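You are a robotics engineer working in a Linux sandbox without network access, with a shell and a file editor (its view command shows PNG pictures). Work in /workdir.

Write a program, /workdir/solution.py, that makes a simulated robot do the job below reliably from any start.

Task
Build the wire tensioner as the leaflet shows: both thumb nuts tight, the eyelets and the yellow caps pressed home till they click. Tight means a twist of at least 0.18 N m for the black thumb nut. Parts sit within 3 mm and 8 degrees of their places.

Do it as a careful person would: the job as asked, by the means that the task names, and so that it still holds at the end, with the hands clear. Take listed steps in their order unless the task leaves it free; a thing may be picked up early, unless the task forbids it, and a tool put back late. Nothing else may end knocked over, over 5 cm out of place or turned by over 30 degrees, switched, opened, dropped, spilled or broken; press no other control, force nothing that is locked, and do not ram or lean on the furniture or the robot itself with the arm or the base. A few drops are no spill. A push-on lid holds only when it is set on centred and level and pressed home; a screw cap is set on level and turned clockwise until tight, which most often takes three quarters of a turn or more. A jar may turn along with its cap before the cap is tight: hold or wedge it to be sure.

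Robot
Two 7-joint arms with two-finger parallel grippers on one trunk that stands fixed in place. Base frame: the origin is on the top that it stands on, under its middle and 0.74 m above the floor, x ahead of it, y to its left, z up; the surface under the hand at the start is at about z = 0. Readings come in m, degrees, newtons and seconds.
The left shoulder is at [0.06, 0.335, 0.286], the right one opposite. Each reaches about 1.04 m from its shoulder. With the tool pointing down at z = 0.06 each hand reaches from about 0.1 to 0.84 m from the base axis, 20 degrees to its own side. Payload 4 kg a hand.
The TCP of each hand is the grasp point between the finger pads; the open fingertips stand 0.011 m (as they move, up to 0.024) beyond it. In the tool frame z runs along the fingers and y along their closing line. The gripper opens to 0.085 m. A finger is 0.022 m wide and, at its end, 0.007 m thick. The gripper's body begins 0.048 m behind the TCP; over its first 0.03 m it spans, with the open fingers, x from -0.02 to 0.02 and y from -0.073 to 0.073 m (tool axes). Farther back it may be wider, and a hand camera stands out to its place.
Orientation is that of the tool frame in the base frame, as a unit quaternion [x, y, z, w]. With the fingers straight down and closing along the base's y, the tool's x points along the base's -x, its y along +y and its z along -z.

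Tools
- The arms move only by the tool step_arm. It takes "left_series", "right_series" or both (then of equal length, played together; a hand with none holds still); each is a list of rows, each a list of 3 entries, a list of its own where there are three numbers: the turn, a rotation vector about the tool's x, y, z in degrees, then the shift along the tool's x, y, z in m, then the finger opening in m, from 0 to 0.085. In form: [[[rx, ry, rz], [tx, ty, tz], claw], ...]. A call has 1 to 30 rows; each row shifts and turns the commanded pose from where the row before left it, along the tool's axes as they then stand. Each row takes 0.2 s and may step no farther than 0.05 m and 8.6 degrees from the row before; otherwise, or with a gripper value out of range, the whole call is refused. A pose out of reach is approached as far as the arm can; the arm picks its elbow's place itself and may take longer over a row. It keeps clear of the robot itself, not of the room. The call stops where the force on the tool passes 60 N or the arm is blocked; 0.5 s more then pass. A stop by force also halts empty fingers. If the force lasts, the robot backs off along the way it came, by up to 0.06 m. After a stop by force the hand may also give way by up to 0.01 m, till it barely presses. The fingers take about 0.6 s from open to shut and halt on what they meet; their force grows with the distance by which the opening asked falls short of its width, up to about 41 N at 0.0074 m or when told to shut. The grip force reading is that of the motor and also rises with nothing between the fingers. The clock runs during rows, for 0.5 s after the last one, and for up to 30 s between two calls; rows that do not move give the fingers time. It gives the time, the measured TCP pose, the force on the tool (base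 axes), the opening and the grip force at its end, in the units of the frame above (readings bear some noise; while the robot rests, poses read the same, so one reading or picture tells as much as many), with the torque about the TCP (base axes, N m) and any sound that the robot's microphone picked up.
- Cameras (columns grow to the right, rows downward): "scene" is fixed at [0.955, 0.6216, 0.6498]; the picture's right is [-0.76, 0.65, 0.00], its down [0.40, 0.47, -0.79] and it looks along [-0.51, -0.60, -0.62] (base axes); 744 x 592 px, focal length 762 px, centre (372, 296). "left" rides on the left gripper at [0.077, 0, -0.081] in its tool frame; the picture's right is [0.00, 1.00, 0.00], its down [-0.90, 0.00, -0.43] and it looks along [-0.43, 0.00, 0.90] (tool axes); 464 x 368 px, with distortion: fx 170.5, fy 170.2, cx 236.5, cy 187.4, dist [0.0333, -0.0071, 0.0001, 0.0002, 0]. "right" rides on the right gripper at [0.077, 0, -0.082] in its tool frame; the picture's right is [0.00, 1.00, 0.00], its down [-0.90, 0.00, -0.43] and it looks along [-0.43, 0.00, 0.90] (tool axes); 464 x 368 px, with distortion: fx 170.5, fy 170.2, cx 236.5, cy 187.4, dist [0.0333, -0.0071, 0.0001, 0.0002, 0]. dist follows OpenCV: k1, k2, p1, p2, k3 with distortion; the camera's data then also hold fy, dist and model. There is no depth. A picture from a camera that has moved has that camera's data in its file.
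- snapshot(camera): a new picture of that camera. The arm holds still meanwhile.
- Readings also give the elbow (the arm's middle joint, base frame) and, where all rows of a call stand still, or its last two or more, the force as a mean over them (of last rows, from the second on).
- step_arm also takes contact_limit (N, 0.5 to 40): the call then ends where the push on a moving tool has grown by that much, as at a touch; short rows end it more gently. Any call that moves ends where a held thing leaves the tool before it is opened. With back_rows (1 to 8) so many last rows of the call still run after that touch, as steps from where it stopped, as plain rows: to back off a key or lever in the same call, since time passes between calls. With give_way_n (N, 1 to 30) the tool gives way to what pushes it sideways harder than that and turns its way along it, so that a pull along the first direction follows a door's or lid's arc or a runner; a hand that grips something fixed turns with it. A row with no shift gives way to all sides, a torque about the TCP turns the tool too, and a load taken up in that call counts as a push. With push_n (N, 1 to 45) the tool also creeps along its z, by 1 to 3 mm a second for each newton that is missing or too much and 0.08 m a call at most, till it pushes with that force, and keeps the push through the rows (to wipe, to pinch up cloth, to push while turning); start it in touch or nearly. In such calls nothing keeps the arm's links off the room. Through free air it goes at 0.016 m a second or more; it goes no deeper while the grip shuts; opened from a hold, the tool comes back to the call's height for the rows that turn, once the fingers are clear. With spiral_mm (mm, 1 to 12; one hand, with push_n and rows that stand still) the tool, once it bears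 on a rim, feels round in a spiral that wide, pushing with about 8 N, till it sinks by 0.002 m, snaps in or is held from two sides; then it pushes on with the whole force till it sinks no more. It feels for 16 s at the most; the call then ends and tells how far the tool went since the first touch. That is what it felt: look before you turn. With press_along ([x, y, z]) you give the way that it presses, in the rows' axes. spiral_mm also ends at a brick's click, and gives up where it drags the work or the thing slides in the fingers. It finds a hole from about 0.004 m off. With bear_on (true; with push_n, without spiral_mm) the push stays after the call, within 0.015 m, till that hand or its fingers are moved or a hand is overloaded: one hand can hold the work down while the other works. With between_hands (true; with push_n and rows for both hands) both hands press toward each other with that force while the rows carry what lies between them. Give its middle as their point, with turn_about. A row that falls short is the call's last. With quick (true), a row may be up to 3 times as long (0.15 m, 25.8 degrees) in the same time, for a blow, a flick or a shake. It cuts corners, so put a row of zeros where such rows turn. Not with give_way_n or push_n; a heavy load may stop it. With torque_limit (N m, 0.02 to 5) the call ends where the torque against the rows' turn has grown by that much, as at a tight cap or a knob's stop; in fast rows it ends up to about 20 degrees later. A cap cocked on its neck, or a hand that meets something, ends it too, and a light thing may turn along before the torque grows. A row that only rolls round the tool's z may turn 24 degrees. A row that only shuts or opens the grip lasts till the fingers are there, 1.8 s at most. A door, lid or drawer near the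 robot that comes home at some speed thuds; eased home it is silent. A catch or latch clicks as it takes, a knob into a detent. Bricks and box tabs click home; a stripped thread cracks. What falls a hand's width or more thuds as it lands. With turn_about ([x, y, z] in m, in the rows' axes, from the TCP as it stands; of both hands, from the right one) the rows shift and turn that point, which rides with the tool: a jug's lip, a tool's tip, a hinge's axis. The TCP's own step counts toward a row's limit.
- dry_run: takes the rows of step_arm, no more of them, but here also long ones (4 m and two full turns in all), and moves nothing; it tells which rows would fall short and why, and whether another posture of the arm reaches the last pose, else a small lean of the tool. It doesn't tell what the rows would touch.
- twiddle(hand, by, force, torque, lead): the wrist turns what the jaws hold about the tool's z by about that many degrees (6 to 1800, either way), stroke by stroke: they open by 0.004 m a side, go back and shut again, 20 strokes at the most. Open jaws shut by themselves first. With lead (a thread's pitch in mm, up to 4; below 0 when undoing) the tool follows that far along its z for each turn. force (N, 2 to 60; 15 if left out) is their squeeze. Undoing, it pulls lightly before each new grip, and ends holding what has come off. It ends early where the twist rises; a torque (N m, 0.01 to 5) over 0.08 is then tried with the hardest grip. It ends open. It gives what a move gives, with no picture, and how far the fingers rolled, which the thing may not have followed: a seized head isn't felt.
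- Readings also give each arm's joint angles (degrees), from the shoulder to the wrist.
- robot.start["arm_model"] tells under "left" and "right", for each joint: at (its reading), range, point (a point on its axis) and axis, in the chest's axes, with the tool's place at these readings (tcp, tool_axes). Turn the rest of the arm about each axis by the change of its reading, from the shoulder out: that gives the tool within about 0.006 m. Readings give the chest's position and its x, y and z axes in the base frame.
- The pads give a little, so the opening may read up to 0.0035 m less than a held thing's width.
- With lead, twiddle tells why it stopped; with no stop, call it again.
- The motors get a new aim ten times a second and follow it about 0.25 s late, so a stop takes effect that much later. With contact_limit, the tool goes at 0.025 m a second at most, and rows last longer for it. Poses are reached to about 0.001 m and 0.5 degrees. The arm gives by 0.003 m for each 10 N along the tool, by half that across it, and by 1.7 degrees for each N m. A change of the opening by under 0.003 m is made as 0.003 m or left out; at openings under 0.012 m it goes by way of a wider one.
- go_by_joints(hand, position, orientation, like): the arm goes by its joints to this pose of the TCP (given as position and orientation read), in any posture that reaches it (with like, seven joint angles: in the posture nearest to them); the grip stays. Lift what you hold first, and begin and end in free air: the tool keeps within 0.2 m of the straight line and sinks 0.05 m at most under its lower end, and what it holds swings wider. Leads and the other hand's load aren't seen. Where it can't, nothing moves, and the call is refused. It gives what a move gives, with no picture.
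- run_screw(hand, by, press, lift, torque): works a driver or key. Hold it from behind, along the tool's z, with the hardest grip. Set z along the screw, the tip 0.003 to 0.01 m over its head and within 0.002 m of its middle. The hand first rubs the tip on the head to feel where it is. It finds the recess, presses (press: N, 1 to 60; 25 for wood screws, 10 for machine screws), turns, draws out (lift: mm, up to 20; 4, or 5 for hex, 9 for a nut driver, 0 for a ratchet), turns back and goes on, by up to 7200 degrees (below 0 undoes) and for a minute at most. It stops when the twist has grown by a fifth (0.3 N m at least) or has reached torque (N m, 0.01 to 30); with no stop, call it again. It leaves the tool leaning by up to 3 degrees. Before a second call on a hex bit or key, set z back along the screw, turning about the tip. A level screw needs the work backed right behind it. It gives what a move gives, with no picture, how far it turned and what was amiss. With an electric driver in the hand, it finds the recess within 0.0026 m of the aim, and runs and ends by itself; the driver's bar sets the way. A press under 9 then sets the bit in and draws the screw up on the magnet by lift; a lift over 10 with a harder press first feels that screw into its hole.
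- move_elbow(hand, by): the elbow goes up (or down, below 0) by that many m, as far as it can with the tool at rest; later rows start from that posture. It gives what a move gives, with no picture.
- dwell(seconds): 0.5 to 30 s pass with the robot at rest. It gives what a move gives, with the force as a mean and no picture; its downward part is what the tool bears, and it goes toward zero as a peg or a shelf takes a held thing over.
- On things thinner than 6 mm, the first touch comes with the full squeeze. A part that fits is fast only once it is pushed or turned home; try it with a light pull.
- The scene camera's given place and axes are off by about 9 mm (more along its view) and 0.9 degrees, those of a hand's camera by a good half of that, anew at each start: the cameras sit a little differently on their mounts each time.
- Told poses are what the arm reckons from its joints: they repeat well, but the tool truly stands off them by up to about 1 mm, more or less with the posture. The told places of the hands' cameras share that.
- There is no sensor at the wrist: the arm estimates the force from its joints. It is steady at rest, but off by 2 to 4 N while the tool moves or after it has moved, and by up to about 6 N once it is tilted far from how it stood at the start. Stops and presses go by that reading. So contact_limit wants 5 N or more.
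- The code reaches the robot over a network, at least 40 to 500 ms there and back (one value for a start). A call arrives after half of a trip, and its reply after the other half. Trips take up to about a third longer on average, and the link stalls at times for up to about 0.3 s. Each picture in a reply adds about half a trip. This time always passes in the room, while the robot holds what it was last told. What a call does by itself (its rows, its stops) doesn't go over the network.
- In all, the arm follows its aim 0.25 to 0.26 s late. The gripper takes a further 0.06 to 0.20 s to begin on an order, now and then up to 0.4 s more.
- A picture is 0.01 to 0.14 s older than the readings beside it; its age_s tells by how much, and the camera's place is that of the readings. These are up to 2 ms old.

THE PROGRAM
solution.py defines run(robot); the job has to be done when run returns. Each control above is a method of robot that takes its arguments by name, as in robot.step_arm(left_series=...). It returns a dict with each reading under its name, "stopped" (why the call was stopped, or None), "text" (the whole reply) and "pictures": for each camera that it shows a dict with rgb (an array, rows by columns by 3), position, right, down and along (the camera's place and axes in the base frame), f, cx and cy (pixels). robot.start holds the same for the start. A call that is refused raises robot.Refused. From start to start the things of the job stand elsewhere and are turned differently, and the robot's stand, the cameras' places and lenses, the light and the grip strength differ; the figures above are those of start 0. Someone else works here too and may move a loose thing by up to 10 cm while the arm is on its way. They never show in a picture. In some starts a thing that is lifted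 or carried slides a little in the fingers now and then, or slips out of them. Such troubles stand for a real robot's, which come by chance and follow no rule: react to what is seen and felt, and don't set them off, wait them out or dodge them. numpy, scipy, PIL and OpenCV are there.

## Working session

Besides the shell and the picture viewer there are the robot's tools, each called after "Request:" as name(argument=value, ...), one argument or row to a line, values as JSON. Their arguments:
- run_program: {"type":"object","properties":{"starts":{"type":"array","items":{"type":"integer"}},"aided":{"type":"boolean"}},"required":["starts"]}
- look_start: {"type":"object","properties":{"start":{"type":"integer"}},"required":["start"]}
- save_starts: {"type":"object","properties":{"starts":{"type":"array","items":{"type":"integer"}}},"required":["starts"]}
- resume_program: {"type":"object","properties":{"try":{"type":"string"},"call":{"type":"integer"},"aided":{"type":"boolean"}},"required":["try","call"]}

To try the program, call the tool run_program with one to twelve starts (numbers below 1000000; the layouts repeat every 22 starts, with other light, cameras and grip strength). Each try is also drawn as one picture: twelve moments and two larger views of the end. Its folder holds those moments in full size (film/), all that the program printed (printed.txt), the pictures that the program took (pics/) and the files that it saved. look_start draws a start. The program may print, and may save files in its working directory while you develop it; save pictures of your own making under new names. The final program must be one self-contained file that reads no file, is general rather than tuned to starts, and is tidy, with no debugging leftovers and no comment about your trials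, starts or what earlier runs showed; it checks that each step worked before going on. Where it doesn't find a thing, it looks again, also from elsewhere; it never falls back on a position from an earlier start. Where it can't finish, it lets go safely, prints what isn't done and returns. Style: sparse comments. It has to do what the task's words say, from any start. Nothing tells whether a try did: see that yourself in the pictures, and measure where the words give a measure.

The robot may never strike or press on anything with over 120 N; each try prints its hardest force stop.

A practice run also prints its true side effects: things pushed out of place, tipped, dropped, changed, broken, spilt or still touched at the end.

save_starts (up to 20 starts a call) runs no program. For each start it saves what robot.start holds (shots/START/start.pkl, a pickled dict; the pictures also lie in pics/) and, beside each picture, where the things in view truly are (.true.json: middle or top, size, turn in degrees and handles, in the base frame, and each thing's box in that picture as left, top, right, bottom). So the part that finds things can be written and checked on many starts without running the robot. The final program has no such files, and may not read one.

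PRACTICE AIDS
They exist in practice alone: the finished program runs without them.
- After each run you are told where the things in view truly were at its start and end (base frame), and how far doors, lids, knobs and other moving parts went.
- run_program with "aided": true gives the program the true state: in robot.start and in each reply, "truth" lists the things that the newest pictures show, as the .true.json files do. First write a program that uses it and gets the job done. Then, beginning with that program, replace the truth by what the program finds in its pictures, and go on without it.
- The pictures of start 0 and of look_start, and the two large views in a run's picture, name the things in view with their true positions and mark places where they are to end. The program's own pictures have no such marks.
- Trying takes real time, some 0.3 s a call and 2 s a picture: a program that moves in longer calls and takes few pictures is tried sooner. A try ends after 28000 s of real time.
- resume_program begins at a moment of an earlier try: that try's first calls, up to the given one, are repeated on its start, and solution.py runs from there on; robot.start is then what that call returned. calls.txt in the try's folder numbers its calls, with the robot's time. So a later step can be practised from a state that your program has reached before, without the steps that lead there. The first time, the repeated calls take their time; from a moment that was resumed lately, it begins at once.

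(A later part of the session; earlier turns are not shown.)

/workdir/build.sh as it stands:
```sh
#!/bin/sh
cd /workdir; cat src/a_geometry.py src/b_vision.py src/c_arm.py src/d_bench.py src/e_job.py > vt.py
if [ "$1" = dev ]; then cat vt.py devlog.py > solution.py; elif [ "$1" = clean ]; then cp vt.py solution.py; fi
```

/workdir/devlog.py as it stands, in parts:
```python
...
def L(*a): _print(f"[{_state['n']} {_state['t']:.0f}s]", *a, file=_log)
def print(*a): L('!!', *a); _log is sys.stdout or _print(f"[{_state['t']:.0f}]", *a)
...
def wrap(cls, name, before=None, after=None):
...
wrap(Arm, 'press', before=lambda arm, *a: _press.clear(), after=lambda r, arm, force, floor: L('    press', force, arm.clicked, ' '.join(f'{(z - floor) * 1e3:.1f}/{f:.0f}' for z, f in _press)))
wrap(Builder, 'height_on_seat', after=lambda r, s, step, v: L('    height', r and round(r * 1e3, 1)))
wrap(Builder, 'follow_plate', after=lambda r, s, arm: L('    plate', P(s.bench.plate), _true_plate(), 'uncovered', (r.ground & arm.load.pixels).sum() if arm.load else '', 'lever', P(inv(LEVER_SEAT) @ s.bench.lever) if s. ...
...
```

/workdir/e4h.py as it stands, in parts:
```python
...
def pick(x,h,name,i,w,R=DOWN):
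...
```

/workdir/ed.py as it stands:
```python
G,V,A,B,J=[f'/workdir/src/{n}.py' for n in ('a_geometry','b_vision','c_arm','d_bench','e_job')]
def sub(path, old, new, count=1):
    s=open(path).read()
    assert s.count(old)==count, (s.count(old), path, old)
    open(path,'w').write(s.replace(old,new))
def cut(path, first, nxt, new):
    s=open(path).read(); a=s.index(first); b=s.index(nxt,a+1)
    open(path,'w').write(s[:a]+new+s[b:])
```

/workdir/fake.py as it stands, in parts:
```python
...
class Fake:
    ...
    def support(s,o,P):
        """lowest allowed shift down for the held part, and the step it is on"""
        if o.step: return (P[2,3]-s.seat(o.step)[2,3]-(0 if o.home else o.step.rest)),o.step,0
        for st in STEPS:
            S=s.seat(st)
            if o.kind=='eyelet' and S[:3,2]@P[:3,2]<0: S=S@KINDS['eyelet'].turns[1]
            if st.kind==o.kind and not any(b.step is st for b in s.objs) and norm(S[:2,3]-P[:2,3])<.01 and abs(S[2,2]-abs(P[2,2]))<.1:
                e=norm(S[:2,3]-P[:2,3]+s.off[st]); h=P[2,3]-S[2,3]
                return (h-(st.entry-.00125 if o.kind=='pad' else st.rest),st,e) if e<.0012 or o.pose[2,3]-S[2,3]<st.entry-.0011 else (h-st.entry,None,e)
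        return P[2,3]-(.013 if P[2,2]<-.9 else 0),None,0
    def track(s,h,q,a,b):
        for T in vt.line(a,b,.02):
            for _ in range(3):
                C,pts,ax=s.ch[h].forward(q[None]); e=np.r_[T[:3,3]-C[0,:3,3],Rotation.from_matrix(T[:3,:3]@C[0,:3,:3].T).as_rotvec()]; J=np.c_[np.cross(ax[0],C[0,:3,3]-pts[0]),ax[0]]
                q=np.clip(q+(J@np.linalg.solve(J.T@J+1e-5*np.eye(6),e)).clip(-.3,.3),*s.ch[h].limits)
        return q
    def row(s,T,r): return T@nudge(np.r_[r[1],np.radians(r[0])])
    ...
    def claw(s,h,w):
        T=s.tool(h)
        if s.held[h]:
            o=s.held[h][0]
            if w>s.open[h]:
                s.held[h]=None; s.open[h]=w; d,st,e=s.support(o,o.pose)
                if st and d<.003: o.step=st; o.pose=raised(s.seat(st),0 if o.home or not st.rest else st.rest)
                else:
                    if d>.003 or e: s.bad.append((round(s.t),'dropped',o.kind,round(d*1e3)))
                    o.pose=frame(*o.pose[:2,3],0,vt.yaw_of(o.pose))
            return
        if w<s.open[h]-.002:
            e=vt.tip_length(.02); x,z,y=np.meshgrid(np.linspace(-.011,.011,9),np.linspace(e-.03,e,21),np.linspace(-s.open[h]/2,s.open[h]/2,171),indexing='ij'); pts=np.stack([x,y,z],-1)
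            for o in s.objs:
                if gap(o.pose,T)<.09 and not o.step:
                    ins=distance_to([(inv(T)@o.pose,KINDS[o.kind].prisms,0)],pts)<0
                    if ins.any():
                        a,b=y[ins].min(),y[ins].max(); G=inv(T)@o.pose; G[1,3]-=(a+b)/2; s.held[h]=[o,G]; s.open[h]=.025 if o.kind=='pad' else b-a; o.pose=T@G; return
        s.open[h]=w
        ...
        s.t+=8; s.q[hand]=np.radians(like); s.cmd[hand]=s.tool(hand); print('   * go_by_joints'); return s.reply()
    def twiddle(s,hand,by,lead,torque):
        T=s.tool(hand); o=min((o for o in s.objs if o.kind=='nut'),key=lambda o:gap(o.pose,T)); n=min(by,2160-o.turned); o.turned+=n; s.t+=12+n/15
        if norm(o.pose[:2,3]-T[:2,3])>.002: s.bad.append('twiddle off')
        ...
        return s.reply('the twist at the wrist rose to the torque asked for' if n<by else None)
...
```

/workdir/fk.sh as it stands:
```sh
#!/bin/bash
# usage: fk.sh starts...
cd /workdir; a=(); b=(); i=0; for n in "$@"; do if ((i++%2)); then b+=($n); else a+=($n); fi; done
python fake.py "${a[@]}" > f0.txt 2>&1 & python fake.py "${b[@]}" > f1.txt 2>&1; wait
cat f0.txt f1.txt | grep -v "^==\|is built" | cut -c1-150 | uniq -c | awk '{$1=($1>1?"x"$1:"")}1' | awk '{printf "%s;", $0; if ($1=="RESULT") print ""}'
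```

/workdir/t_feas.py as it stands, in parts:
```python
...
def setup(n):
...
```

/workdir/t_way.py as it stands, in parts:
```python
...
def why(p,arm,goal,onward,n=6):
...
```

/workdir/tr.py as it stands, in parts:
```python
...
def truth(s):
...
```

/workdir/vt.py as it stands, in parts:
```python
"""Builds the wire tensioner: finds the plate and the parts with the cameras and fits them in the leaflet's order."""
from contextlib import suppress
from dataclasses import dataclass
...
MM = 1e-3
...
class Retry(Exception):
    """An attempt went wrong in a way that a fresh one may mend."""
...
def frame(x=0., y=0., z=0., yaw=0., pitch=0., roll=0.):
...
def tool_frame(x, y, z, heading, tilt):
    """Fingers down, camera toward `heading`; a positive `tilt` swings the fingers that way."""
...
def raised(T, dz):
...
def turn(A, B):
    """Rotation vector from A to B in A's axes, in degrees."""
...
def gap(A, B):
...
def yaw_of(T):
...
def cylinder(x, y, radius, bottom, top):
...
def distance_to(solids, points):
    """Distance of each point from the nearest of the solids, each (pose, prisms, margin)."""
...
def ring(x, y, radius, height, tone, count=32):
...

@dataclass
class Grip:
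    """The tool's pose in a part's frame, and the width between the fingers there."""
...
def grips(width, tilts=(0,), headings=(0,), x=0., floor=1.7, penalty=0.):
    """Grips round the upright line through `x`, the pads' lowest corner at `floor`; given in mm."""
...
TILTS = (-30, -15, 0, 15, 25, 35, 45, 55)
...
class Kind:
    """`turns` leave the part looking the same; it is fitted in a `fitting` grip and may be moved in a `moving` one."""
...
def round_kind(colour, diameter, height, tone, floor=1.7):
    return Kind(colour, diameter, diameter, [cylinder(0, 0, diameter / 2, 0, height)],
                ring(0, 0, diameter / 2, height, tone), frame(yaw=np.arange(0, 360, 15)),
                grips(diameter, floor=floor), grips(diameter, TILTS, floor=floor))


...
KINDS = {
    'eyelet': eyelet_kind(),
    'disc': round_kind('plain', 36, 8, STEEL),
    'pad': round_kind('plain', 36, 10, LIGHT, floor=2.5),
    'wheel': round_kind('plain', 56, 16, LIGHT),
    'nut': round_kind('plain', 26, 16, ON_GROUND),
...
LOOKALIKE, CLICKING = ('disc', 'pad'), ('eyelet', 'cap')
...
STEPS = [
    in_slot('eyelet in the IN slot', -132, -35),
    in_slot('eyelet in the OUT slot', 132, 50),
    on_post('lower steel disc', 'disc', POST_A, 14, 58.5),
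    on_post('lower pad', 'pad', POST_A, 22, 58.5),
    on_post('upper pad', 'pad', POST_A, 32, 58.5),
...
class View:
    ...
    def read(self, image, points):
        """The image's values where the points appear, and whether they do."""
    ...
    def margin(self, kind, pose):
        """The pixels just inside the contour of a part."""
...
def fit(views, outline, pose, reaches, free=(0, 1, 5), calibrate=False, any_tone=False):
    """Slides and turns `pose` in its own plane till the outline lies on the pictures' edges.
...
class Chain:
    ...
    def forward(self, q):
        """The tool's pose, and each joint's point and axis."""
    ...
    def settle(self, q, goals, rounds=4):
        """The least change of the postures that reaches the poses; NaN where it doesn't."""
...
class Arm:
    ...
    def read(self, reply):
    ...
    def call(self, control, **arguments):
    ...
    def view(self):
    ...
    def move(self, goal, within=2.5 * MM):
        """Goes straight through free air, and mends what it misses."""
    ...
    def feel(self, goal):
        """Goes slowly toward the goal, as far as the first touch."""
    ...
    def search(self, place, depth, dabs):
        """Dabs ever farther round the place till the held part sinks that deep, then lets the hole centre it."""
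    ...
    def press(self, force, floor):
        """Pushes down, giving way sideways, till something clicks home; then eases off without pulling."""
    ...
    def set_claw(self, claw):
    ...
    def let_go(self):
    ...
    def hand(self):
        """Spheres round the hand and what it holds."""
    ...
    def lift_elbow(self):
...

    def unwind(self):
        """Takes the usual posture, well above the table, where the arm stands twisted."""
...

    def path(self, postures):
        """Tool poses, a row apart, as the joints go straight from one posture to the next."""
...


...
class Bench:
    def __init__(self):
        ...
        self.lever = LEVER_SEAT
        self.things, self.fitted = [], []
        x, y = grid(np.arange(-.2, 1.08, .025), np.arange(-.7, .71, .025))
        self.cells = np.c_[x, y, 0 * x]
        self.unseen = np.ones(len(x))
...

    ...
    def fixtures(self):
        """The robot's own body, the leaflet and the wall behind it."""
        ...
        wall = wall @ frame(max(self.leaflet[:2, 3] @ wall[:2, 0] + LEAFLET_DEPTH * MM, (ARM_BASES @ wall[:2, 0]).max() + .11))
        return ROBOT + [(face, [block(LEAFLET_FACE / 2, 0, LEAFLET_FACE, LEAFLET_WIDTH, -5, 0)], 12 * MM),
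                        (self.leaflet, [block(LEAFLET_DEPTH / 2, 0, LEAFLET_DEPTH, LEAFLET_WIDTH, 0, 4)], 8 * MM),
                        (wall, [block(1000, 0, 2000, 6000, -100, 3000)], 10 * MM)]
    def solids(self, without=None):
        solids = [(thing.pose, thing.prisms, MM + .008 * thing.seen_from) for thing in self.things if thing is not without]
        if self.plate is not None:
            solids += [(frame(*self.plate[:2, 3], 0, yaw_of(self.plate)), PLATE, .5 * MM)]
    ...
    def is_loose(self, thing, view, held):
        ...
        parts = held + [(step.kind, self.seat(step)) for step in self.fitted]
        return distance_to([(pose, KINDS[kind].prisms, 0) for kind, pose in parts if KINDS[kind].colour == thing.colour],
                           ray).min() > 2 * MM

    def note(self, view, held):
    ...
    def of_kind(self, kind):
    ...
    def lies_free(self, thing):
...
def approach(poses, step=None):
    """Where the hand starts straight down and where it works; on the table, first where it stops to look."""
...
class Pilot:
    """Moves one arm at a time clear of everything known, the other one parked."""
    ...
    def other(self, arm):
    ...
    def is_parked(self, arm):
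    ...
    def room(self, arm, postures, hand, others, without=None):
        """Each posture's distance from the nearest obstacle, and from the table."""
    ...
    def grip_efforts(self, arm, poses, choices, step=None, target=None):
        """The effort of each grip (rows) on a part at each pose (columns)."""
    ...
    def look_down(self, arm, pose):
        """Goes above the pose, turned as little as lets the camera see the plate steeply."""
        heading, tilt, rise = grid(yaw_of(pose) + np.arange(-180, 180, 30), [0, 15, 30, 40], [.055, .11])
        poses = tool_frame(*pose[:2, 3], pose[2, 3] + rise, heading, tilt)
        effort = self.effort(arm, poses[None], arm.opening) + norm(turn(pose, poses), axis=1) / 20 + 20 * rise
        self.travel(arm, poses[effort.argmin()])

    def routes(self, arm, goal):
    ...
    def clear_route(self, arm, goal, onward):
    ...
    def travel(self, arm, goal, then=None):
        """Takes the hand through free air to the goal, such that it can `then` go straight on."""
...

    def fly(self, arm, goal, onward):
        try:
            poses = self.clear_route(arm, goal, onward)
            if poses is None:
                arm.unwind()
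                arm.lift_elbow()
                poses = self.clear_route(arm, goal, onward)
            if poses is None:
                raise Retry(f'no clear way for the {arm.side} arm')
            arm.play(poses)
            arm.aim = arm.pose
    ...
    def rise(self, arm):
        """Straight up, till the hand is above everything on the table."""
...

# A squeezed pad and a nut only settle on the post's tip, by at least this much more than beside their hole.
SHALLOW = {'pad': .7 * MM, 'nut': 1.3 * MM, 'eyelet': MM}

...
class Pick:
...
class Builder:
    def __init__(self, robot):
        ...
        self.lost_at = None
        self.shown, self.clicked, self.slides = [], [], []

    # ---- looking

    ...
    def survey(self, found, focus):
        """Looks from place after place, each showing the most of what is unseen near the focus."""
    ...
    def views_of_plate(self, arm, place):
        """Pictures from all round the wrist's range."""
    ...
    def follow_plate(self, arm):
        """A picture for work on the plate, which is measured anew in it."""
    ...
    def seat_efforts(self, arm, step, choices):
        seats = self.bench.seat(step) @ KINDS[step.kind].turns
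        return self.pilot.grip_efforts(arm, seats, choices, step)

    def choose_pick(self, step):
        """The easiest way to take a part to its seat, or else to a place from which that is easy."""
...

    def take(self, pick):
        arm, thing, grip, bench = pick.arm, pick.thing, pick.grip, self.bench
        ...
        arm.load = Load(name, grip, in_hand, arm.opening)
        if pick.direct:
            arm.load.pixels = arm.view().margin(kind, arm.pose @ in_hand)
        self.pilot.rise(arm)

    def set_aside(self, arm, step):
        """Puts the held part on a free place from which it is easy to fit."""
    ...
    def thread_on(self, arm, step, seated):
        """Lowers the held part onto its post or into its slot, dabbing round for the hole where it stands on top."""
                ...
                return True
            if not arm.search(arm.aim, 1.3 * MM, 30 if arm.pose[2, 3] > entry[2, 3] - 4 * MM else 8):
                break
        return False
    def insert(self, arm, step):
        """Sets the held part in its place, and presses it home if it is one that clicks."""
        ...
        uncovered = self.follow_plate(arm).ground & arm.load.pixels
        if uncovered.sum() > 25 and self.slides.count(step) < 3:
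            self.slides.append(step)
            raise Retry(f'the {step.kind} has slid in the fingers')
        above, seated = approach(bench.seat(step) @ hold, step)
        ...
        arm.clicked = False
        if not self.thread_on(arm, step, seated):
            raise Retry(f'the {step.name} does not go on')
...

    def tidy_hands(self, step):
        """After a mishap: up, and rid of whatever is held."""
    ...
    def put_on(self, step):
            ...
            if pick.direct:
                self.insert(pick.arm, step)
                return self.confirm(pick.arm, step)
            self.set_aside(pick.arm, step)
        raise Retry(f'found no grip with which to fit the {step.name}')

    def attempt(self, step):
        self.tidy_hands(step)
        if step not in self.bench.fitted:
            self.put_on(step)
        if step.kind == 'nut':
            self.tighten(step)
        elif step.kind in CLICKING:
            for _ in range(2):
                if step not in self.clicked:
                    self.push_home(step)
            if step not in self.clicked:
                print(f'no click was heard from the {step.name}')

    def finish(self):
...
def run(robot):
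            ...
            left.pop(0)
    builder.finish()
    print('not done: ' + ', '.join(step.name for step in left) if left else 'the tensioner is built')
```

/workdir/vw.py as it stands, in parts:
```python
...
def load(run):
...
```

```bash
cd /workdir; cat > p.py <<'EOF'
from ed import *
# grips
sub(G, """    return Kind(colour, diameter, diameter, [cylinder(0, 0, diameter / 2, 0, height)],
                ring(0, 0, diameter / 2, height, tone), frame(yaw=np.arange(0, 360, 15)),
                grips(diameter, floor=floor), grips(diameter, TILTS, floor=floor))
""", """    moving = grips(diameter, TILTS, floor=floor) + grips(diameter, headings=(0, 180), x=6.5, floor=floor, penalty=1.)
    return Kind(colour, diameter, diameter, [cylinder(0, 0, diameter / 2, 0, height)],
                ring(0, 0, diameter / 2, height, tone), frame(yaw=np.arange(0, 360, 15)),
                grips(diameter, floor=floor), moving)
""")
# bench
sub(B, """        return distance_to([(pose, KINDS[kind].prisms, 0) for kind, pose in parts if KINDS[kind].colour == thing.colour],
                           ray).min() > 2 * MM
""", """        alike = [(pose, KINDS[kind].prisms, 0) for kind, pose in parts if KINDS[kind].colour == thing.colour or not thing.kind]
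        return distance_to(alike, ray).min() > 2 * MM
""")
sub(B, """        self.things, self.fitted = [], []
""", """        self.things, self.fitted = [], []
        self.slack = 0.
""")
sub(B, """        solids = [(thing.pose, thing.prisms, MM + .008 * thing.seen_from) for thing in self.things if thing is not without]
""", """        \"\"\"Everything to keep clear of; `slack` comes off the margins where a part is hemmed in.\"\"\"
        solids = [(thing.pose, thing.prisms, MM + .008 * thing.seen_from - self.slack)
                  for thing in self.things if thing is not without]
""")
sub(B, "-5, 0)], 12 * MM),", "-5, 0)], 12 * MM - self.slack),")
sub(B, "0, 4)], 8 * MM),", "0, 4)], 8 * MM - self.slack),")
# arm
cut(A, "    def unwind(self)", "    def path(self", '''    def swing(self, posture):
        """Goes by the joints, well above the table."""
        goal = self.chain.forward(posture[None])[0][0]
        self.move(aloft(self.pose))
        self.call('go_by_joints', hand=self.side, position=goal[:3, 3].tolist(), like=np.degrees(posture).tolist(),
                  orientation=Rotation.from_matrix(goal[:3, :3]).as_quat().tolist())

    def unwind(self):
        """Takes the usual posture where the arm stands twisted."""
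        upright = self.chain.posture(aloft(self.pose)[None])[0]
        upright[6] = np.clip(upright[6] + 2 * np.pi * np.round((self.joints[6] - upright[6]) / 2 / np.pi), -2.7, 2.7)
        if np.isfinite(upright).all() and abs(self.joints - upright)[:6].max() > np.radians(70):
            self.swing(upright)

''')
sub(A, """@dataclass
class Load:""", """def aloft(pose):
    return raised(pose, max(.22 - pose[2, 3], 0))


@dataclass
class Load:""")
# pilot
sub(J, """    def fly(self, arm, goal, onward):
        try:
            poses = self.clear_route(arm, goal, onward)
            if poses is None:
                arm.unwind()
                arm.lift_elbow()
                poses = self.clear_route(arm, goal, onward)
            if poses is None:
                raise Retry(f'no clear way for the {arm.side} arm')
""", """    def swing_over(self, arm, goal):
        posture = arm.chain.posture(aloft(goal)[None])[0]
        sweep = np.linspace(arm.chain.settle(arm.joints[None], aloft(arm.pose), 8)[0], posture, 60)
        if np.isfinite(sweep).all() and np.min(self.room(arm, sweep, arm.hand(), self.other(arm).joints)) > 10 * MM:
            arm.swing(posture)

    def fly(self, arm, goal, onward):
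        try:
            poses = self.clear_route(arm, goal, onward)
            for remedy in (arm.lift_elbow, lambda: self.swing_over(arm, goal), arm.unwind):
                if poses is None:
                    remedy()
                    poses = self.clear_route(arm, goal, onward)
            if poses is None:
                raise Retry(f'no clear way for the {arm.side} arm')
""")
sub(J, """# A squeezed pad and a nut only settle on the post's tip, by at least this much more than beside their hole.
""", """# At first these parts only settle a little into their place: by at least this much more than beside it.
""")
sub(J, """        self.shown, self.clicked, self.slides = [], [], []
""", """        self.shown, self.clicked, self.slides = [], [], []
        self.screwed = dict.fromkeys(STEPS, 0.)
""")
cut(J, "    def choose_pick(self", "    def take(self", '''    def picks(self, step):
        """The easiest ways to take each part to the seat, or else to a place from which that is easy."""
        bench, kind = self.bench, KINDS[step.kind]
        onward = {arm: self.seat_efforts(arm, step, kind.fitting).min(1) + [grip.penalty for grip in kind.fitting]
                  for arm in self.arms}
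        detour = 2.5 + min(efforts.min() for efforts in onward.values())
        for thing, arm, direct in product(bench.of_kind(step.kind), self.arms, (True, False)):
            choices = kind.fitting if direct else kind.moving
            if direct and not bench.lies_free(thing):
                continue
            efforts = self.pilot.grip_efforts(arm, thing.pose @ kind.turns, choices, target=thing)
            efforts += (onward[arm] if direct else np.array([detour + grip.penalty for grip in choices]))[:, None]
            i, j = np.unravel_index(efforts.argmin(), efforts.shape)
            effort = efforts[i, j] + .4 * self.pilot.is_parked(arm) + thing.doubt
            if np.isfinite(effort):
                yield Pick(arm, thing, choices[i], kind.turns[j], direct, effort)

    def choose_pick(self, step):
        bench = self.bench
        if not bench.of_kind(step.kind):
            bench.unseen[:] = 1
            self.survey(lambda _: bench.of_kind(step.kind), (bench.plate if self.lost_at is None else self.lost_at)[:3, 3])
        for bench.slack in (0., 3 * MM, 6 * MM):
            picks = list(self.picks(step))
            if picks:
                return min(picks, key=lambda pick: pick.effort)
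        bench.things = [thing for thing in bench.things if thing.kind != step.kind]
        raise Retry(f'found no {step.kind} that can be taken and fitted')

''')
sub(J, """            arm.load.pixels = arm.view().margin(kind, arm.pose @ in_hand)
        self.pilot.rise(arm)
""", """            arm.load.pixels = arm.view().margin(kind, arm.pose @ in_hand)
        self.pilot.rise(arm)
        bench.slack = 0.
""")
sub(J, """            if not arm.search(arm.aim, 1.3 * MM, 30 if arm.pose[2, 3] > entry[2, 3] - 4 * MM else 8):
""", """            level = raised(arm.aim, arm.pose[2, 3] - arm.aim[2, 3])
            if not arm.search(level, 1.3 * MM, 30 if level[2, 3] > entry[2, 3] - 4 * MM else 8):
""")
cut(J, "        if not self.thread_on(arm, step, seated):", "    def tidy_hands", '''        is_on = self.thread_on(arm, step, seated)
        if is_on and step.kind in CLICKING:
            arm.press(26, seated[2, 3] - 2 * MM)
            is_on = arm.clicked or arm.pose[2, 3] - seated[2, 3] < (step.entry + step.rest) / 2
        if not is_on:
            raise Retry(f'the {step.name} does not go on')
        arm.let_go()
        bench.fitted.append(step)
        arm.move(above)
        self.clicked += [step] * arm.clicked
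        if not step.rest:
            self.confirm(arm, step)

    def write_off(self, step):
        self.bench.fitted.remove(step)
        self.lost_at = self.bench.seat(step)
        raise Retry(f'the {step.name} has not stayed on')

    def shows_on_seat(self, step, view):
        seat = self.bench.seat(step)
        pose, support = fit([view], KINDS[step.kind].outline, seat, (2, 1.5), (2,), any_tone=True)
        return support > .4 and gap(pose, seat) < 4 * MM

    def confirm(self, arm, step):
        """Looks whether the part sits on its seat, in doubt also from elsewhere."""
        self.pilot.look_down(arm, arm.aim)
        if not (self.shows_on_seat(step, self.follow_plate(arm))
                or any(self.shows_on_seat(step, view) for view in self.views_of_plate(arm, self.bench.seat(step)))):
            self.write_off(step)

    def go_over(self, step, choices, whole_turn=False):
        """Brings an empty hand over a fitted part; returns it and its pose for work there."""
        upright = frame(yaw=np.arange(0, 360, 15))
        if step.kind == 'eyelet':
            upright = frame(pitch=-90) @ frame(6.5 * MM) @ upright
        options = []
        for arm in self.arms:
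            efforts = self.pilot.grip_efforts(arm, self.bench.seat(step) @ upright, choices, step)
            extra = np.array([grip.penalty for grip in choices]) + .4 * self.pilot.is_parked(arm)
            efforts += (extra + whole_turn * 4 * np.isinf(efforts).mean(1))[:, None]
            i, j = np.unravel_index(efforts.argmin(), efforts.shape)
            options.append((efforts[i, j], arm, upright[j], choices[i]))
        effort, arm, about, grip = min(options, key=lambda option: option[0])
        if np.isinf(effort):
            raise Retry(f'the {step.name} is out of reach')
        arm.claw = grip.opening
        self.pilot.look_down(arm, approach(self.bench.seat(step) @ about @ grip.pose, step)[0])
        self.follow_plate(arm)
        above, seated = approach(self.bench.seat(step) @ about @ grip.pose, step)
        self.pilot.travel(arm, above, seated)
        return arm, seated

    def tighten(self, step):
        grip = KINDS['nut'].fitting[0]
        arm, seated = self.go_over(step, [grip], whole_turn=True)
        arm.move(raised(seated, step.rest + MM), within=.5 * MM)
        arm.set_claw(0)
        if abs(arm.opening - grip.width) > 4 * MM:
            arm.set_claw(grip.opening)
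            self.write_off(step)
        tight = 0
        for _ in range(7):
            height = arm.pose[2, 3]
            arm.call('twiddle', hand=arm.side, by=90 if tight else 800, lead=1, torque=.3)
            self.screwed[step] += height - arm.pose[2, 3]
            tight = tight + 1 if 'torque' in (arm.stopped or '') else 0
            if tight and self.screwed[step] < step.rest / 3:
                # It binds before it is down: back off and start the thread anew.
                arm.call('twiddle', hand=arm.side, by=-180, lead=-1)
                tight = 0
            if tight == 2 or arm.pose[2, 3] < seated[2, 3] - MM:
                break
        arm.set_claw(grip.opening)
        arm.move(raised(arm.pose, .07))
        if tight < 2:
            raise Retry(f'the {step.name} is not tight')

    def push_home(self, step):
        """Presses a part that has not clicked with the shut fingertips."""
        top = 20 if step.kind == 'eyelet' else 14
        arm, seated = self.go_over(step, grips(1, (0, -15, 15), floor=top))
        arm.set_claw(0)
        arm.clicked = False
        arm.feel(raised(seated, -MM))
        arm.press(52, seated[2, 3] - 5 * MM)
        depth = seated[2, 3] - arm.pose[2, 3]
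        arm.move(raised(arm.pose, .06))
        if arm.clicked:
            self.clicked.append(step)
        elif depth > 3.5 * MM:
            self.write_off(step)

''')
sub(J, """                self.insert(pick.arm, step)
                return self.confirm(pick.arm, step)
""", """                return self.insert(pick.arm, step)
""")
sub(J, """        elif step.kind in CLICKING:
            for _ in range(2):
                if step not in self.clicked:
                    self.push_home(step)
            if step not in self.clicked:
                print(f'no click was heard from the {step.name}')
""", """        for _ in range(3):
            if step.kind in CLICKING and step not in self.clicked:
                self.push_home(step)
""")
sub(J, """    def attempt(self, step):
        self.tidy_hands(step)
""", """    def attempt(self, step):
        self.bench.slack = 0.
        self.tidy_hands(step)
""")
sub(J, """    builder.finish()
""", """    builder.finish()
    left = [step for step in STEPS if step in left or step.kind in CLICKING and step not in builder.clicked]
""")
s=open('devlog.py').read()
s=s.replace("wrap(Builder, 'height_on_seat', after=lambda r, s, step, v: L('    height', r and round(r * 1e3, 1)))",
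"""def _height(s, step, view):
    seat = s.bench.seat(step); pose, support = fit([view], KINDS[step.kind].outline, seat, (2, 1.5), (2,), any_tone=True)
    return f'{(pose - seat)[2, 3] * 1e3:.1f}({support:.2f})'
wrap(Builder, 'shows_on_seat', after=lambda r, s, step, v: L('    height', _height(s, step, v) + ('' if r else '!')))""")
open('devlog.py','w').write(s)
s=open('fake.py').read()
s=s.replace("def twiddle(s,hand,by,lead,torque):","def twiddle(s,hand,by,lead,torque=1):\n        s.held[hand]=None")
s=s.replace("if gap(o.pose,T)<.09 and not o.step:","if gap(o.pose,T)<.09 and (not o.step or o.kind=='nut' and gap(o.pose,T)<.04):")
s=s.replace("(h-(st.entry-.00125 if o.kind=='pad' else st.rest),st,e)","(h-(st.entry-.00125 if o.kind=='pad' else st.rest),st,e)")
open('fake.py','w').write(s)
EOF
python p.py && ./build.sh && time ./fk.sh 3 15 17 10
```

```text
 * go_by_joints; RESULT 3 ok t 942 calls 415 pics 79 cpu 29 [];
 RESULT 17 ok t 999 calls 444 pics 85 cpu 31 [];
x16 no clear way for the left arm; not done: eyelet in the OUT slot, lower steel disc, lower pad, upper pad, upper steel disc, tension wheel, thumb nut over the discs, thumb nut over th; RESULT 15 FAILED t 477 calls 359 pics 81 cpu 99 [];
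x2 * go_by_joints; RESULT 10 ok t 906 calls 379 pics 73 cpu 30 [];
real	2m8.721s
user	3m1.095s
sys	0m6.219s
```

```bash
cd /workdir; cat > p.py <<'EOF'
from ed import *
sub(J, """        arm.set_claw(0)
        if abs(arm.opening - grip.width) > 4 * MM:
            arm.set_claw(grip.opening)
            self.write_off(step)
""", """        arm.set_claw(0)
        width = arm.opening
        arm.set_claw(grip.opening)
        if abs(width - grip.width) > 4 * MM:
            self.write_off(step)
""")
EOF
python p.py; ./build.sh; LOG=1 timeout 100 python fake.py 15 > l15.txt 2>&1; grep -E "STEP|pick|flew|!!|BEAR|aside" l15.txt | cut -c1-170 | sed -n 10,60p
```

```text
[22 51s]   flew right (70,116,148 h0 t20) [115, 32, 20, 100, 12, 53, -106]
[23 51s] BEARINGS (424.7,93.9,0.0 y-0.1) lever 50,-157; eyelet 161,-88; pulley 230,-119; cap 330,-179; pulley 353,-95; cap 269,98; cap 372,9; nut -35,315; wheel 358,111; 
[23 51s] STEP eyelet in the IN slot real 5
[23 51s]   pick right eyelet (308.9,261.9,0.0 y-128.0) (311,265,25 h52 t0) aside e3.7 s0.91 w0.87
[24 54s]   flew right (312,265,106 h52 t0) [67, 56, 0, 53, 0, 70, -15]
[26 55s]   flew right (311,265,50 h52 t0) [67, 60, 0, 56, 0, 64, -15]
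[30 63s]   flew right (4,150,106 h0 t0) [103, 36, 10, 96, -8, 49, -90]
[32 65s]   flew right (4,150,50 h0 t0) [102, 42, 9, 98, -9, 41, -88]
[36 70s]   flew right (4,150,106 h0 t0) [103, 36, 10, 96, -8, 48, -90]
[37 70s]   aside (4,150,106 h0 t0)
[37 70s]   pick right eyelet (-0.1,150.0,0.0 y-179.5) (16,150,25 h-180 t50) direct e2.6 s0.94 w0.88
[39 79s]   flew right (46,150,91 h-180 t50) [52, 56, -22, 88, -30, 63, 132]
[42 82s]   flew right (16,150,50 h180 t50) [55, 60, -22, 91, -33, 56, 135]
[47 91s]   flew right (185,1,119 h86 t0) [88, 23, 25, 120, -15, 40, 33]
[50 95s]   flew right (185,1,64 h86 t-40) [87, 55, 22, 86, -6, 81, 21]
[64 113s] STEP eyelet in the OUT slot real 8
[65 114s]   pick left eyelet (161.0,-87.9,0.0 y-40.0) (160,-87,28 h-40 t-15) aside e5.8 s0.89 w0.71
[67 121s]   flew right (276,-586,250 h-50 t0) [-30, 7, 22, 110, -3, 63, 4]
[68 126s]   flew left (168,-94,106 h-40 t-15) [75, 39, 8, 92, -14, 63, -21]
[70 127s]   flew left (160,-87,52 h-40 t-15) [76, 44, 7, 96, -15, 55, -19]
[74 134s]   flew left (259,-200,106 h0 t-15) [70, 51, 16, 69, -26, 72, -48]
[76 135s]   flew left (249,-200,52 h0 t-15) [70, 54, 15, 72, -28, 65, -46]
[80 141s]   flew left (259,-200,106 h0 t-15) [70, 50, 16, 69, -26, 72, -48]
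[81 141s]   aside (259,-200,106 h0 t-15)
[81 141s]   pick left eyelet (250.1,-200.1,0.0 y0.2) (233,-200,24 h0 t55) direct e4.2 s0.94 w0.88
[81 141s] !! no clear way for the left arm
[81 141s] STEP eyelet in the OUT slot real 14
[81 141s]   pick left eyelet (250.1,-200.1,0.0 y0.2) (249,-200,28 h0 t-15) aside e5.4 s0.94 w0.88
[82 142s]   flew left (259,-200,106 h0 t-15) [70, 50, 16, 69, -26, 72, -48]
[84 144s]   flew left (249,-200,52 h-0 t-15) [70, 54, 15, 72, -28, 65, -46]
[88 153s]   flew left (244,-206,106 h-135 t-15) [76, 51, -4, 66, 16, 72, 50]
[90 154s]   flew left (251,-199,52 h-135 t-15) [75, 55, -4, 70, 17, 65, 49]
[94 160s]   flew left (244,-206,106 h-135 t-15) [76, 51, -4, 66, 16, 72, 50]
[95 160s]   aside (244,-206,106 h-135 t-15)
[95 160s]   pick left eyelet (250.0,-199.9,0.0 y-134.8) (262,-188,24 h-135 t55) direct e4.1 s0.93 w0.88
[97 165s]   flew left (285,-164,87 h-135 t55) [24, 58, -23, 92, -48, 52, 134]
[100 169s]   flew left (262,-188,49 h-135 t55) [28, 62, -22, 92, -52, 47, 138]
[105 176s] !! no clear way for the left arm
[105 176s] STEP eyelet in the OUT slot real 20
[107 179s]   flew left (285,-190,87 h-135 t55) [28, 58, -21, 89, -49, 53, 132]
[110 182s]   flew left (262,-213,49 h-135 t55) [31, 63, -22, 88, -51, 48, 135]
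[115 189s]   flew left (285,-190,87 h-135 t55) [28, 58, -21, 89, -49, 53, 132]
[116 189s]   aside (285,-190,87 h-135 t55)
[116 189s]   pick left eyelet (249.9,-225.0,0.0 y-135.6) (262,-213,24 h-136 t55) direct e4.0 s0.94 w0.88
[118 193s]   flew left (286,-190,87 h-136 t55) [28, 58, -20, 88, -49, 54, 132]
[121 196s]   flew left (262,-213,49 h-136 t55) [31, 63, -22, 88, -51, 48, 134]
[126 203s] !! no clear way for the left arm
[126 203s] STEP eyelet in the OUT slot real 25
[127 204s]   flew left (268,-175,87 h-150 t55) [31, 61, -19, 78, -39, 67, 131]
[130 208s]   flew left (240,-191,49 h-150 t55) [34, 65, -20, 80, -41, 61, 133]
[134 213s]   flew left (268,-175,87 h-150 t55) [31, 61, -19, 78, -39, 67, 131]
```

```bash
cd /workdir; grep -E "located" l15.txt | head -2 | cut -c1-100; cat > t_way2.py <<'EOF'
import sys,fake,vt,numpy as np
from vt import *
from t_way import why
np.set_printoptions(linewidth=200,suppress=True)
old=Pilot.fly; k=[0]
def fly(s,arm,goal,onward):
    try: old(s,arm,goal,onward)
    except Retry as e:
        print(e,'from',np.degrees(arm.joints).round(),'to',(goal[:3,3]*1e3).round(),round(yaw_of(goal)),np.degrees(np.arcsin(goal[2,0])).round(),'other',np.degrees(s.other(arm).joints).round(), (s.other(arm).pose[:3,3]*1e3).round()); why(s,arm,goal,onward,4); k[0]+=1
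        if k[0]>=int(sys.argv[2]): sys.exit()
        raise
Pilot.fly=fly
vt.run(fake.Fake(int(sys.argv[1])))
EOF
python t_way2.py 15 2; python t_feas.py 15
```

```text
[12 24s]   located 4 (158.0,116.0,0.0 y85.9) [-3.  -1.3 -0.3] [-0.36 -0.05 -0.23]
[23 51s]   located 4 (158.0,116.0,0.0 y86.0) [ 1.6  1.3 -0.2] [-0.29  0.06 -0.14]
no clear way for the left arm from [ 70.  50.  16.  69. -26.  72. -48.] to [ 200. -200.   87.] 0 55.0 other [-30.   7.  22. 110.  -3.  63.   4.] [ 276. -586.  250.]
 goal posture [ 102.   57.    0.   86.   59.   69. -141.] end 
  room [  30.   30.   30.   30.   30.   29.    9.  -11.  -22.  -40.  -73. -103.  -71.  -44.] [82. 79. 76. 74. 71. 69. 67. 65. 65. 64. 64. 65. 65. 66.] limbs [-44.] [ 129.   67.   50.   87.   12.   49. -108.]
  room [ 30.  30.  31.  31.  31.  31.  31.  31.  30.   8. -11. -21. -21. -47. -73. -78. -72. -72. -62. -53.] [ 82. 107. 132. 132. 129. 126. 124. 122. 119. 117. 116. 115. 115. 115. 115. 115. 116. 116.  91.  66.] limbs [-53.] [ 127.   65.   47.   87.   17.   49. -111.]
  room [ 30.  30.  31.  32.  32.  32.  32.  33.  33.  33.  28.   6. -11. -18. -16. -10. -30. -55. -80. -80. -91. -83. -73. -70.] [ 82. 112. 142. 172. 202. 202. 199. 196. 195. 192. 189. 188. 186. 185. 185. 185. 185. 186. 186. 186. 156. 126.  96.  66.] limbs [-70.] [ 125.   63.   42.   87.   22.   51. -116.]
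  room [ 30.  30.  31.  31.  32.  32.  33.  33.  33.  33.  33.  34.  15.  -5. -15. -13.  -1.   7. -18. -37. -37. -54. -67. -77. -79. -83. -84.] [ 82. 115. 149. 182. 215. 249. 282. 282. 279. 276. 274. 271. 269. 267. 266. 265. 265. 265. 266. 266. 266. 233. 200. 166. 132.  99.  66.] limbs [-84.] [ 123.   62.   38.   87.   27.   52. -119.]
no clear way for the left arm
no clear way for the left arm from [ 28.  56. -22.  93. -51.  50. 133.] to [116. 234. 120.] 86 0.0 other [-30.   7.  22. 110.  -3.  63.   4.] [ 276. -586.  250.]
 goal posture [  60.   -6.    1.  156.    0.   29. -145.] end 
  follow 25 34 [ 91.  10.  40. 142. -23.  37. -64.]
  follow 32 40 [  74.  -10.   13.  142.   -2.   49. -119.]
  follow 41 44 [  44.  -17.  -10.  146.   -4.   51. -138.]
  follow 45 48 [  30.  -16.  -21.  143.   -7.   52. -132.]
15 plate [158. 116.] 86 seats 0.5 2.1 2.1 1.8 1.6 1.4 1.4 1.5 1.3 1.0 0.9 0.2 0.9 0.8 0.7 | picks 
```

```bash
cd /workdir; cat > p.py <<'EOF'
from ed import *
sub(J, """[0, 15, 30, 40], [.055, .11])
        poses = tool_frame(*pose[:2, 3], pose[2, 3] + rise, heading, tilt)
        effort = self.effort(arm, poses[None], arm.opening) + norm(turn(pose, poses), axis=1) / 20 + 20 * rise
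        self.travel(arm, poses[effort.argmin()])
""", """[-30, -15, 0, 15, 30, 40], [.055, .11])
        poses = tool_frame(*pose[:2, 3], pose[2, 3] + rise, heading, tilt)
        dislike = norm(turn(pose, poses), axis=1) / 20 + 20 * rise + np.maximum(-tilt, 0) / 2
        self.travel(arm, poses[np.argmin(self.effort(arm, poses[None], arm.opening) + dislike)])
""")
sub(J, """        return self.pilot.grip_efforts(arm, seats, choices, step)
""", """        return self.pilot.grip_efforts(arm, seats, choices, step) + max(self.tries[arm, step] - 1, 0)
""")
sub(J, """            if pick.direct:
                return self.insert""", """            if pick.direct:
                self.tries[pick.arm, step] += 1
                return self.insert""")
sub(J, """        self.shown, self.clicked, self.slides = [], [], []
        self.screwed = dict.fromkeys(STEPS, 0.)
""", """        self.shown, self.clicked = [], []
        self.tries, self.slides, self.screwed = Counter(), Counter(), Counter()
""")
sub(J, """self.slides.count(step) < 3:
            self.slides.append(step)
""", """self.slides[step] < 3:
            self.slides[step] += 1
""")
sub(G, "from contextlib", "from collections import Counter\nfrom contextlib")
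EOF
python p.py; ./build.sh; time ./fk.sh 15 1 4 6 8 9 11 13 14 18 19 20 21 12
```

```text
 no clear way for the left arm;x16 no clear way for the right arm; not done: thumb nut over the wheel, dancer arm, pulley on the plate, pulley on the dancer arm, cap over the plate pulley, cap on the pivot, cap on the; RESULT 15 FAILED t 620 calls 295 pics 60 cpu 116 [];
 the lever needs another grip; RESULT 4 ok t 946 calls 421 pics 80 cpu 31 [];
 * go_by_joints; RESULT 8 ok t 1084 calls 481 pics 91 cpu 39 [];
 * go_by_joints; RESULT 11 ok t 907 calls 392 pics 75 cpu 28 [];
 the lever needs another grip; RESULT 14 ok t 960 calls 421 pics 77 cpu 35 [];
 * go_by_joints; RESULT 19 ok t 1024 calls 453 pics 85 cpu 35 [];
 RESULT 21 ok t 996 calls 443 pics 85 cpu 33 [];
 the eyelet needs another grip;x3 the fingers missed the eyelet; the eyelet needs another grip;x2 the fingers missed the eyelet; RESULT 1 ok t 1026 calls 445 pics 83 cpu 34 [];
 * go_by_joints; RESULT 6 ok t 921 calls 400 pics 78 cpu 30 [];
 * go_by_joints; RESULT 9 ok t 976 calls 435 pics 84 cpu 33 [];
 RESULT 13 ok t 932 calls 412 pics 79 cpu 29 [];
 RESULT 18 ok t 1005 calls 453 pics 88 cpu 35 [];
 RESULT 20 ok t 921 calls 400 pics 76 cpu 30 [];
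 RESULT 12 ok t 1011 calls 437 pics 83 cpu 34 [];
real	5m17.802s
user	8m22.912s
sys	0m21.303s
```

```bash
cd /workdir; (LOG=1 timeout 70 python fake.py 15 > l15.txt 2>&1 &) ; python t_way2.py 15 3 | tail -12 | cut -c1-330; sleep 20; awk '/STEP thumb nut over the wheel/,0' l15.txt | grep -E "STEP|pick|flew|!!|BEAR|aside" | cut -c1-170 | head -20
```

```text
  room [ 45.  47.  48.  50.  51.  52.  53.  53.  53.  52.  51.  51.  50.  49.  48.  43.  38.  35.  35.  31.  19.   4.  -9. -18. -22. -20. -20. -16. -15. -13.  -6.   1.   7.   7.  -1.  -8.  -8.  -6.  -5.
  13.] [124. 157. 191. 224. 258. 291. 324. 324. 323. 323. 322. 322. 321. 320. 319. 317. 316. 314. 313. 311. 310. 308. 306. 304. 302. 299. 297. 295. 292. 290. 287. 285. 282. 282. 249. 215. 182. 148. 115.
  82.] limbs [30.] [ 94.  50. -19.  73.  32.  53. 116.]
no clear way for the right arm
no clear way for the right arm from [ 77.  23.   8. 111.  -4.  46.   5.] to [-42. 304. 106.] -120 -15.0 other [-14.   8.  42. 111.  -6.  63.   8.] [270. 588. 250.]
 goal posture [104.  48.  -0.  73.  14.  49. 128.] end 
  room [ 45.  45.  44.  43.  43.  42.  41.  41.  40.  34.  29.  27.  22.  15.  11.  -1. -14. -22. -24. -18. -13. -19. -19. -12.  -1.  13.] [124. 123. 122. 120. 119. 118. 116. 115. 113. 111. 110. 108. 106. 104. 102. 101.  99.  97.  95.  93.  91.  89.  87.  86.  84.  82.] limbs [30.] [ 91.  51. -26.  72.  39.  55. 112.]
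  room [ 45.  47.  49.  49.  48.  47.  46.  46.  45.  44.  43.  41.  33.  28.  25.  24.  18.   5. -11. -25. -35. -38. -34. -25. -32. -33. -28. -18.  -4.  -4.  -2.  13.] [124. 149. 174. 174. 173. 172. 171. 170. 169. 167. 166. 165. 163. 161. 160. 158. 156. 154. 152. 151. 149. 147. 145. 143. 140. 138. 136. 134. 132. 132. 107.  82.]
  room [ 45.  47.  49.  50.  52.  52.  51.  50.  50.  49.  48.  47.  47.  42.  35.  31.  30.  26.  21.   4. -11. -23. -30. -30. -29. -26. -25. -24. -18.  -7.  -4.  -4.  -4.  -3.  -4.  13.] [124. 154. 184. 214. 244. 244. 243. 243. 242. 241. 240. 239. 238. 236. 235. 233. 231. 230. 228. 226. 224. 222. 220. 218. 216. 214. 211. 209. 
  room [ 45.  47.  48.  50.  51.  52.  53.  53.  53.  52.  51.  51.  50.  49.  48.  43.  38.  35.  35.  31.  19.   4.  -9. -18. -22. -20. -20. -16. -15. -13.  -6.   1.   7.   7.  -1.  -8.  -8.  -6.  -5.
  13.] [124. 157. 191. 224. 258. 291. 324. 324. 323. 323. 322. 322. 321. 320. 319. 317. 316. 314. 313. 311. 310. 308. 306. 304. 302. 299. 297. 295. 292. 290. 287. 285. 282. 282. 249. 215. 182. 148. 115.
  82.] limbs [30.] [ 94.  50. -19.  73.  32.  53. 116.]
```

```bash
cd /workdir; awk '/STEP thumb nut over the wheel/,0' l15.txt | grep -E "STEP|pick|flew|!!|BEAR|aside" | cut -c1-170 | head -24; python -c "
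from tr import truth
for t in truth(15): print(t['name'],t['centre'],t['yaw'])"; ls shots/15 shots/15/pics
```

```text
tensioner plate [0.158, 0.116, 0.029] 86.0
steel pressure disc [0.192, 0.366, 0.004] 88.0
steel pressure disc [0.287, 0.438, 0.004] 134.0
tension wheel [0.358, 0.111, 0.008] -85.0
orange dancer arm [0.05, -0.157, 0.016] -138.0
pink guide pulley [0.353, -0.095, 0.006] -145.0
pink guide pulley [0.23, -0.119, 0.006] -126.0
black thumb nut [-0.035, 0.315, 0.008] 29.0
black thumb nut [0.31, 0.199, 0.008] 75.0
yellow retaining cap [0.372, 0.009, 0.007] 36.0
yellow retaining cap [0.33, -0.179, 0.007] -127.0
yellow retaining cap [0.269, 0.098, 0.007] -110.0
red wire eyelet [0.161, -0.088, 0.007] -40.0
red wire eyelet [0.309, 0.262, 0.007] -128.0
leaflet [0.52, 0.11, 0.133] -90.0
shots/15:
pics
start.pkl

shots/15/pics:
000_left.json
000_left.png
000_left.true.json
000_right.json
000_right.png
000_right.true.json
000_scene.json
000_scene.png
000_scene.true.json
```

View /workdir/shots/15/pics/000_scene.png

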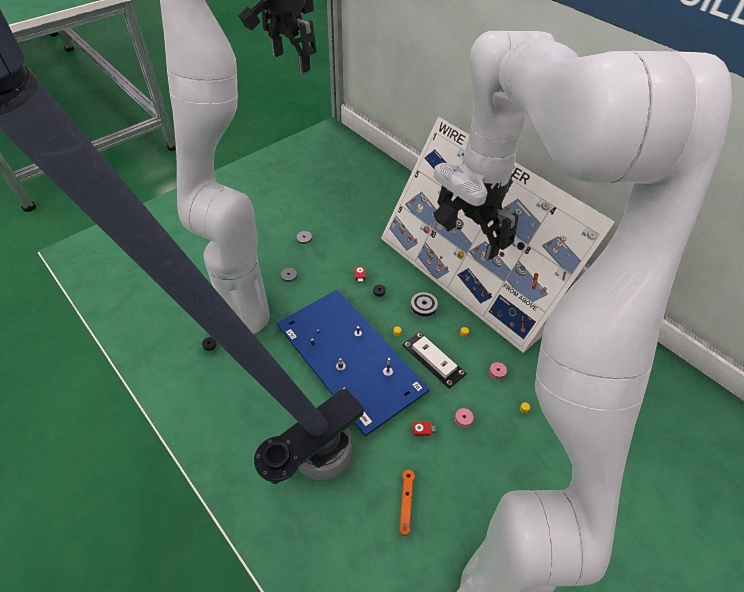

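```bash
cd /workdir; cat > t_15.py <<'EOF'
import sys,fake,vt,numpy as np
from vt import *
from t_feas import setup
np.set_printoptions(linewidth=220,suppress=True)
F,b,B=setup(15); t=[t for t in B.things if t.kind=='nut' and t.pose[0,3]<0][0]; K=KINDS['nut']
print('wall',B.fixtures()[-1][0][:2,3],yaw_of(B.fixtures()[-1][0]))
for a in b.arms:
    e=b.pilot.grip_efforts(a,t.pose@K.turns,K.moving,target=t); print(a.side); print(np.where(np.isinf(e),99,e).round().astype(int))
EOF
python t_15.py
```

```text
wall [0.61765426 0.        ] 0.0
left
[[99 99 99 99 99 99 99 99 99 99 99 99 99 99 99 99 99 99 99 99 99 99 99 99]
 [99 99 99 99 99 99 99 99 99 99 99 99 99 99 99 99 99 99 99 99 99 99 99 99]
 [99 99 99 99 99 99 99 99 99 99 99 99 99 99 99 99 99 99 99 99 99 99 99 99]
 [99 99 99 99 99 99 99 99 99 99 99 99 99 99 99 99 99 99 99 99 99 99 99 99]
 [99 99 99 99 99 99 99 99 99 99 99 99 99 99 99 99 99 99 99 99 99 99 99 99]
 [99 99 99 99 99 99 99 99 99 99 99 99 99 99 99 99 99 99 99 99 99 99 99 99]
 [99 99 99 99 99 99 99 99 99 99 99 99 99 99 99 99 99 99 99 99 99 99 99 99]
 [99 99 99 99 99 99 99 99 99 99 99 99 99 99 99 99 99 99 99 99 99 99 99 99]
 [99 99 99 99 99 99 99 99 99 99 99 99 99 99 99 99 99 99 99 99 99 99 99 99]
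 [99 99 99 99 99 99 99 99 99 99 99 99 99 99 99 99 99 99 99 99 99 99 99 99]]
right
[[99 99 99 99 99 99 99 99 99 99 99 99 99 99 99 99 99 99 99 99 99 99 99 99]
 [99 99 99 99 99 99 99 99 99 99 99 99 99 99  3 99 99 99 99 99 99 99 99 99]
 [99 99 99 99 99 99 99 99 99 99 99 99 99 99 99 99 99 99 99 99 99 99 99 99]
 [99 99 99 99 99 99 99 99 99 99 99 99 99 99 99 99 99 99 99 99 99 99 99 99]
 [99 99 99 99 99 99 99 99 99 99 99 99 99 99 99 99 99 99 99 99 99 99 99 99]
 [99 99 99 99 99 99 99 99 99 99 99 99 99 99 99 99 99 99 99 99 99 99 99 99]
 [99 99 99 99 99 99 99 99 99 99 99 99 99 99 99 99 99 99 99 99 99 99 99 99]
 [99 99 99 99 99 99 99 99 99 99 99 99 99 99 99 99 99 99 99 99 99 99 99 99]
 [99 99 99 99 99 99 99 99 99 99 99 99 99 99 99 99 99 99 99 99 99 99 99 99]
 [99 99 99 99 99 99 99 99 99 99 99 99 99 99 99 99 99 99 99 99 99 99 99 99]]
```

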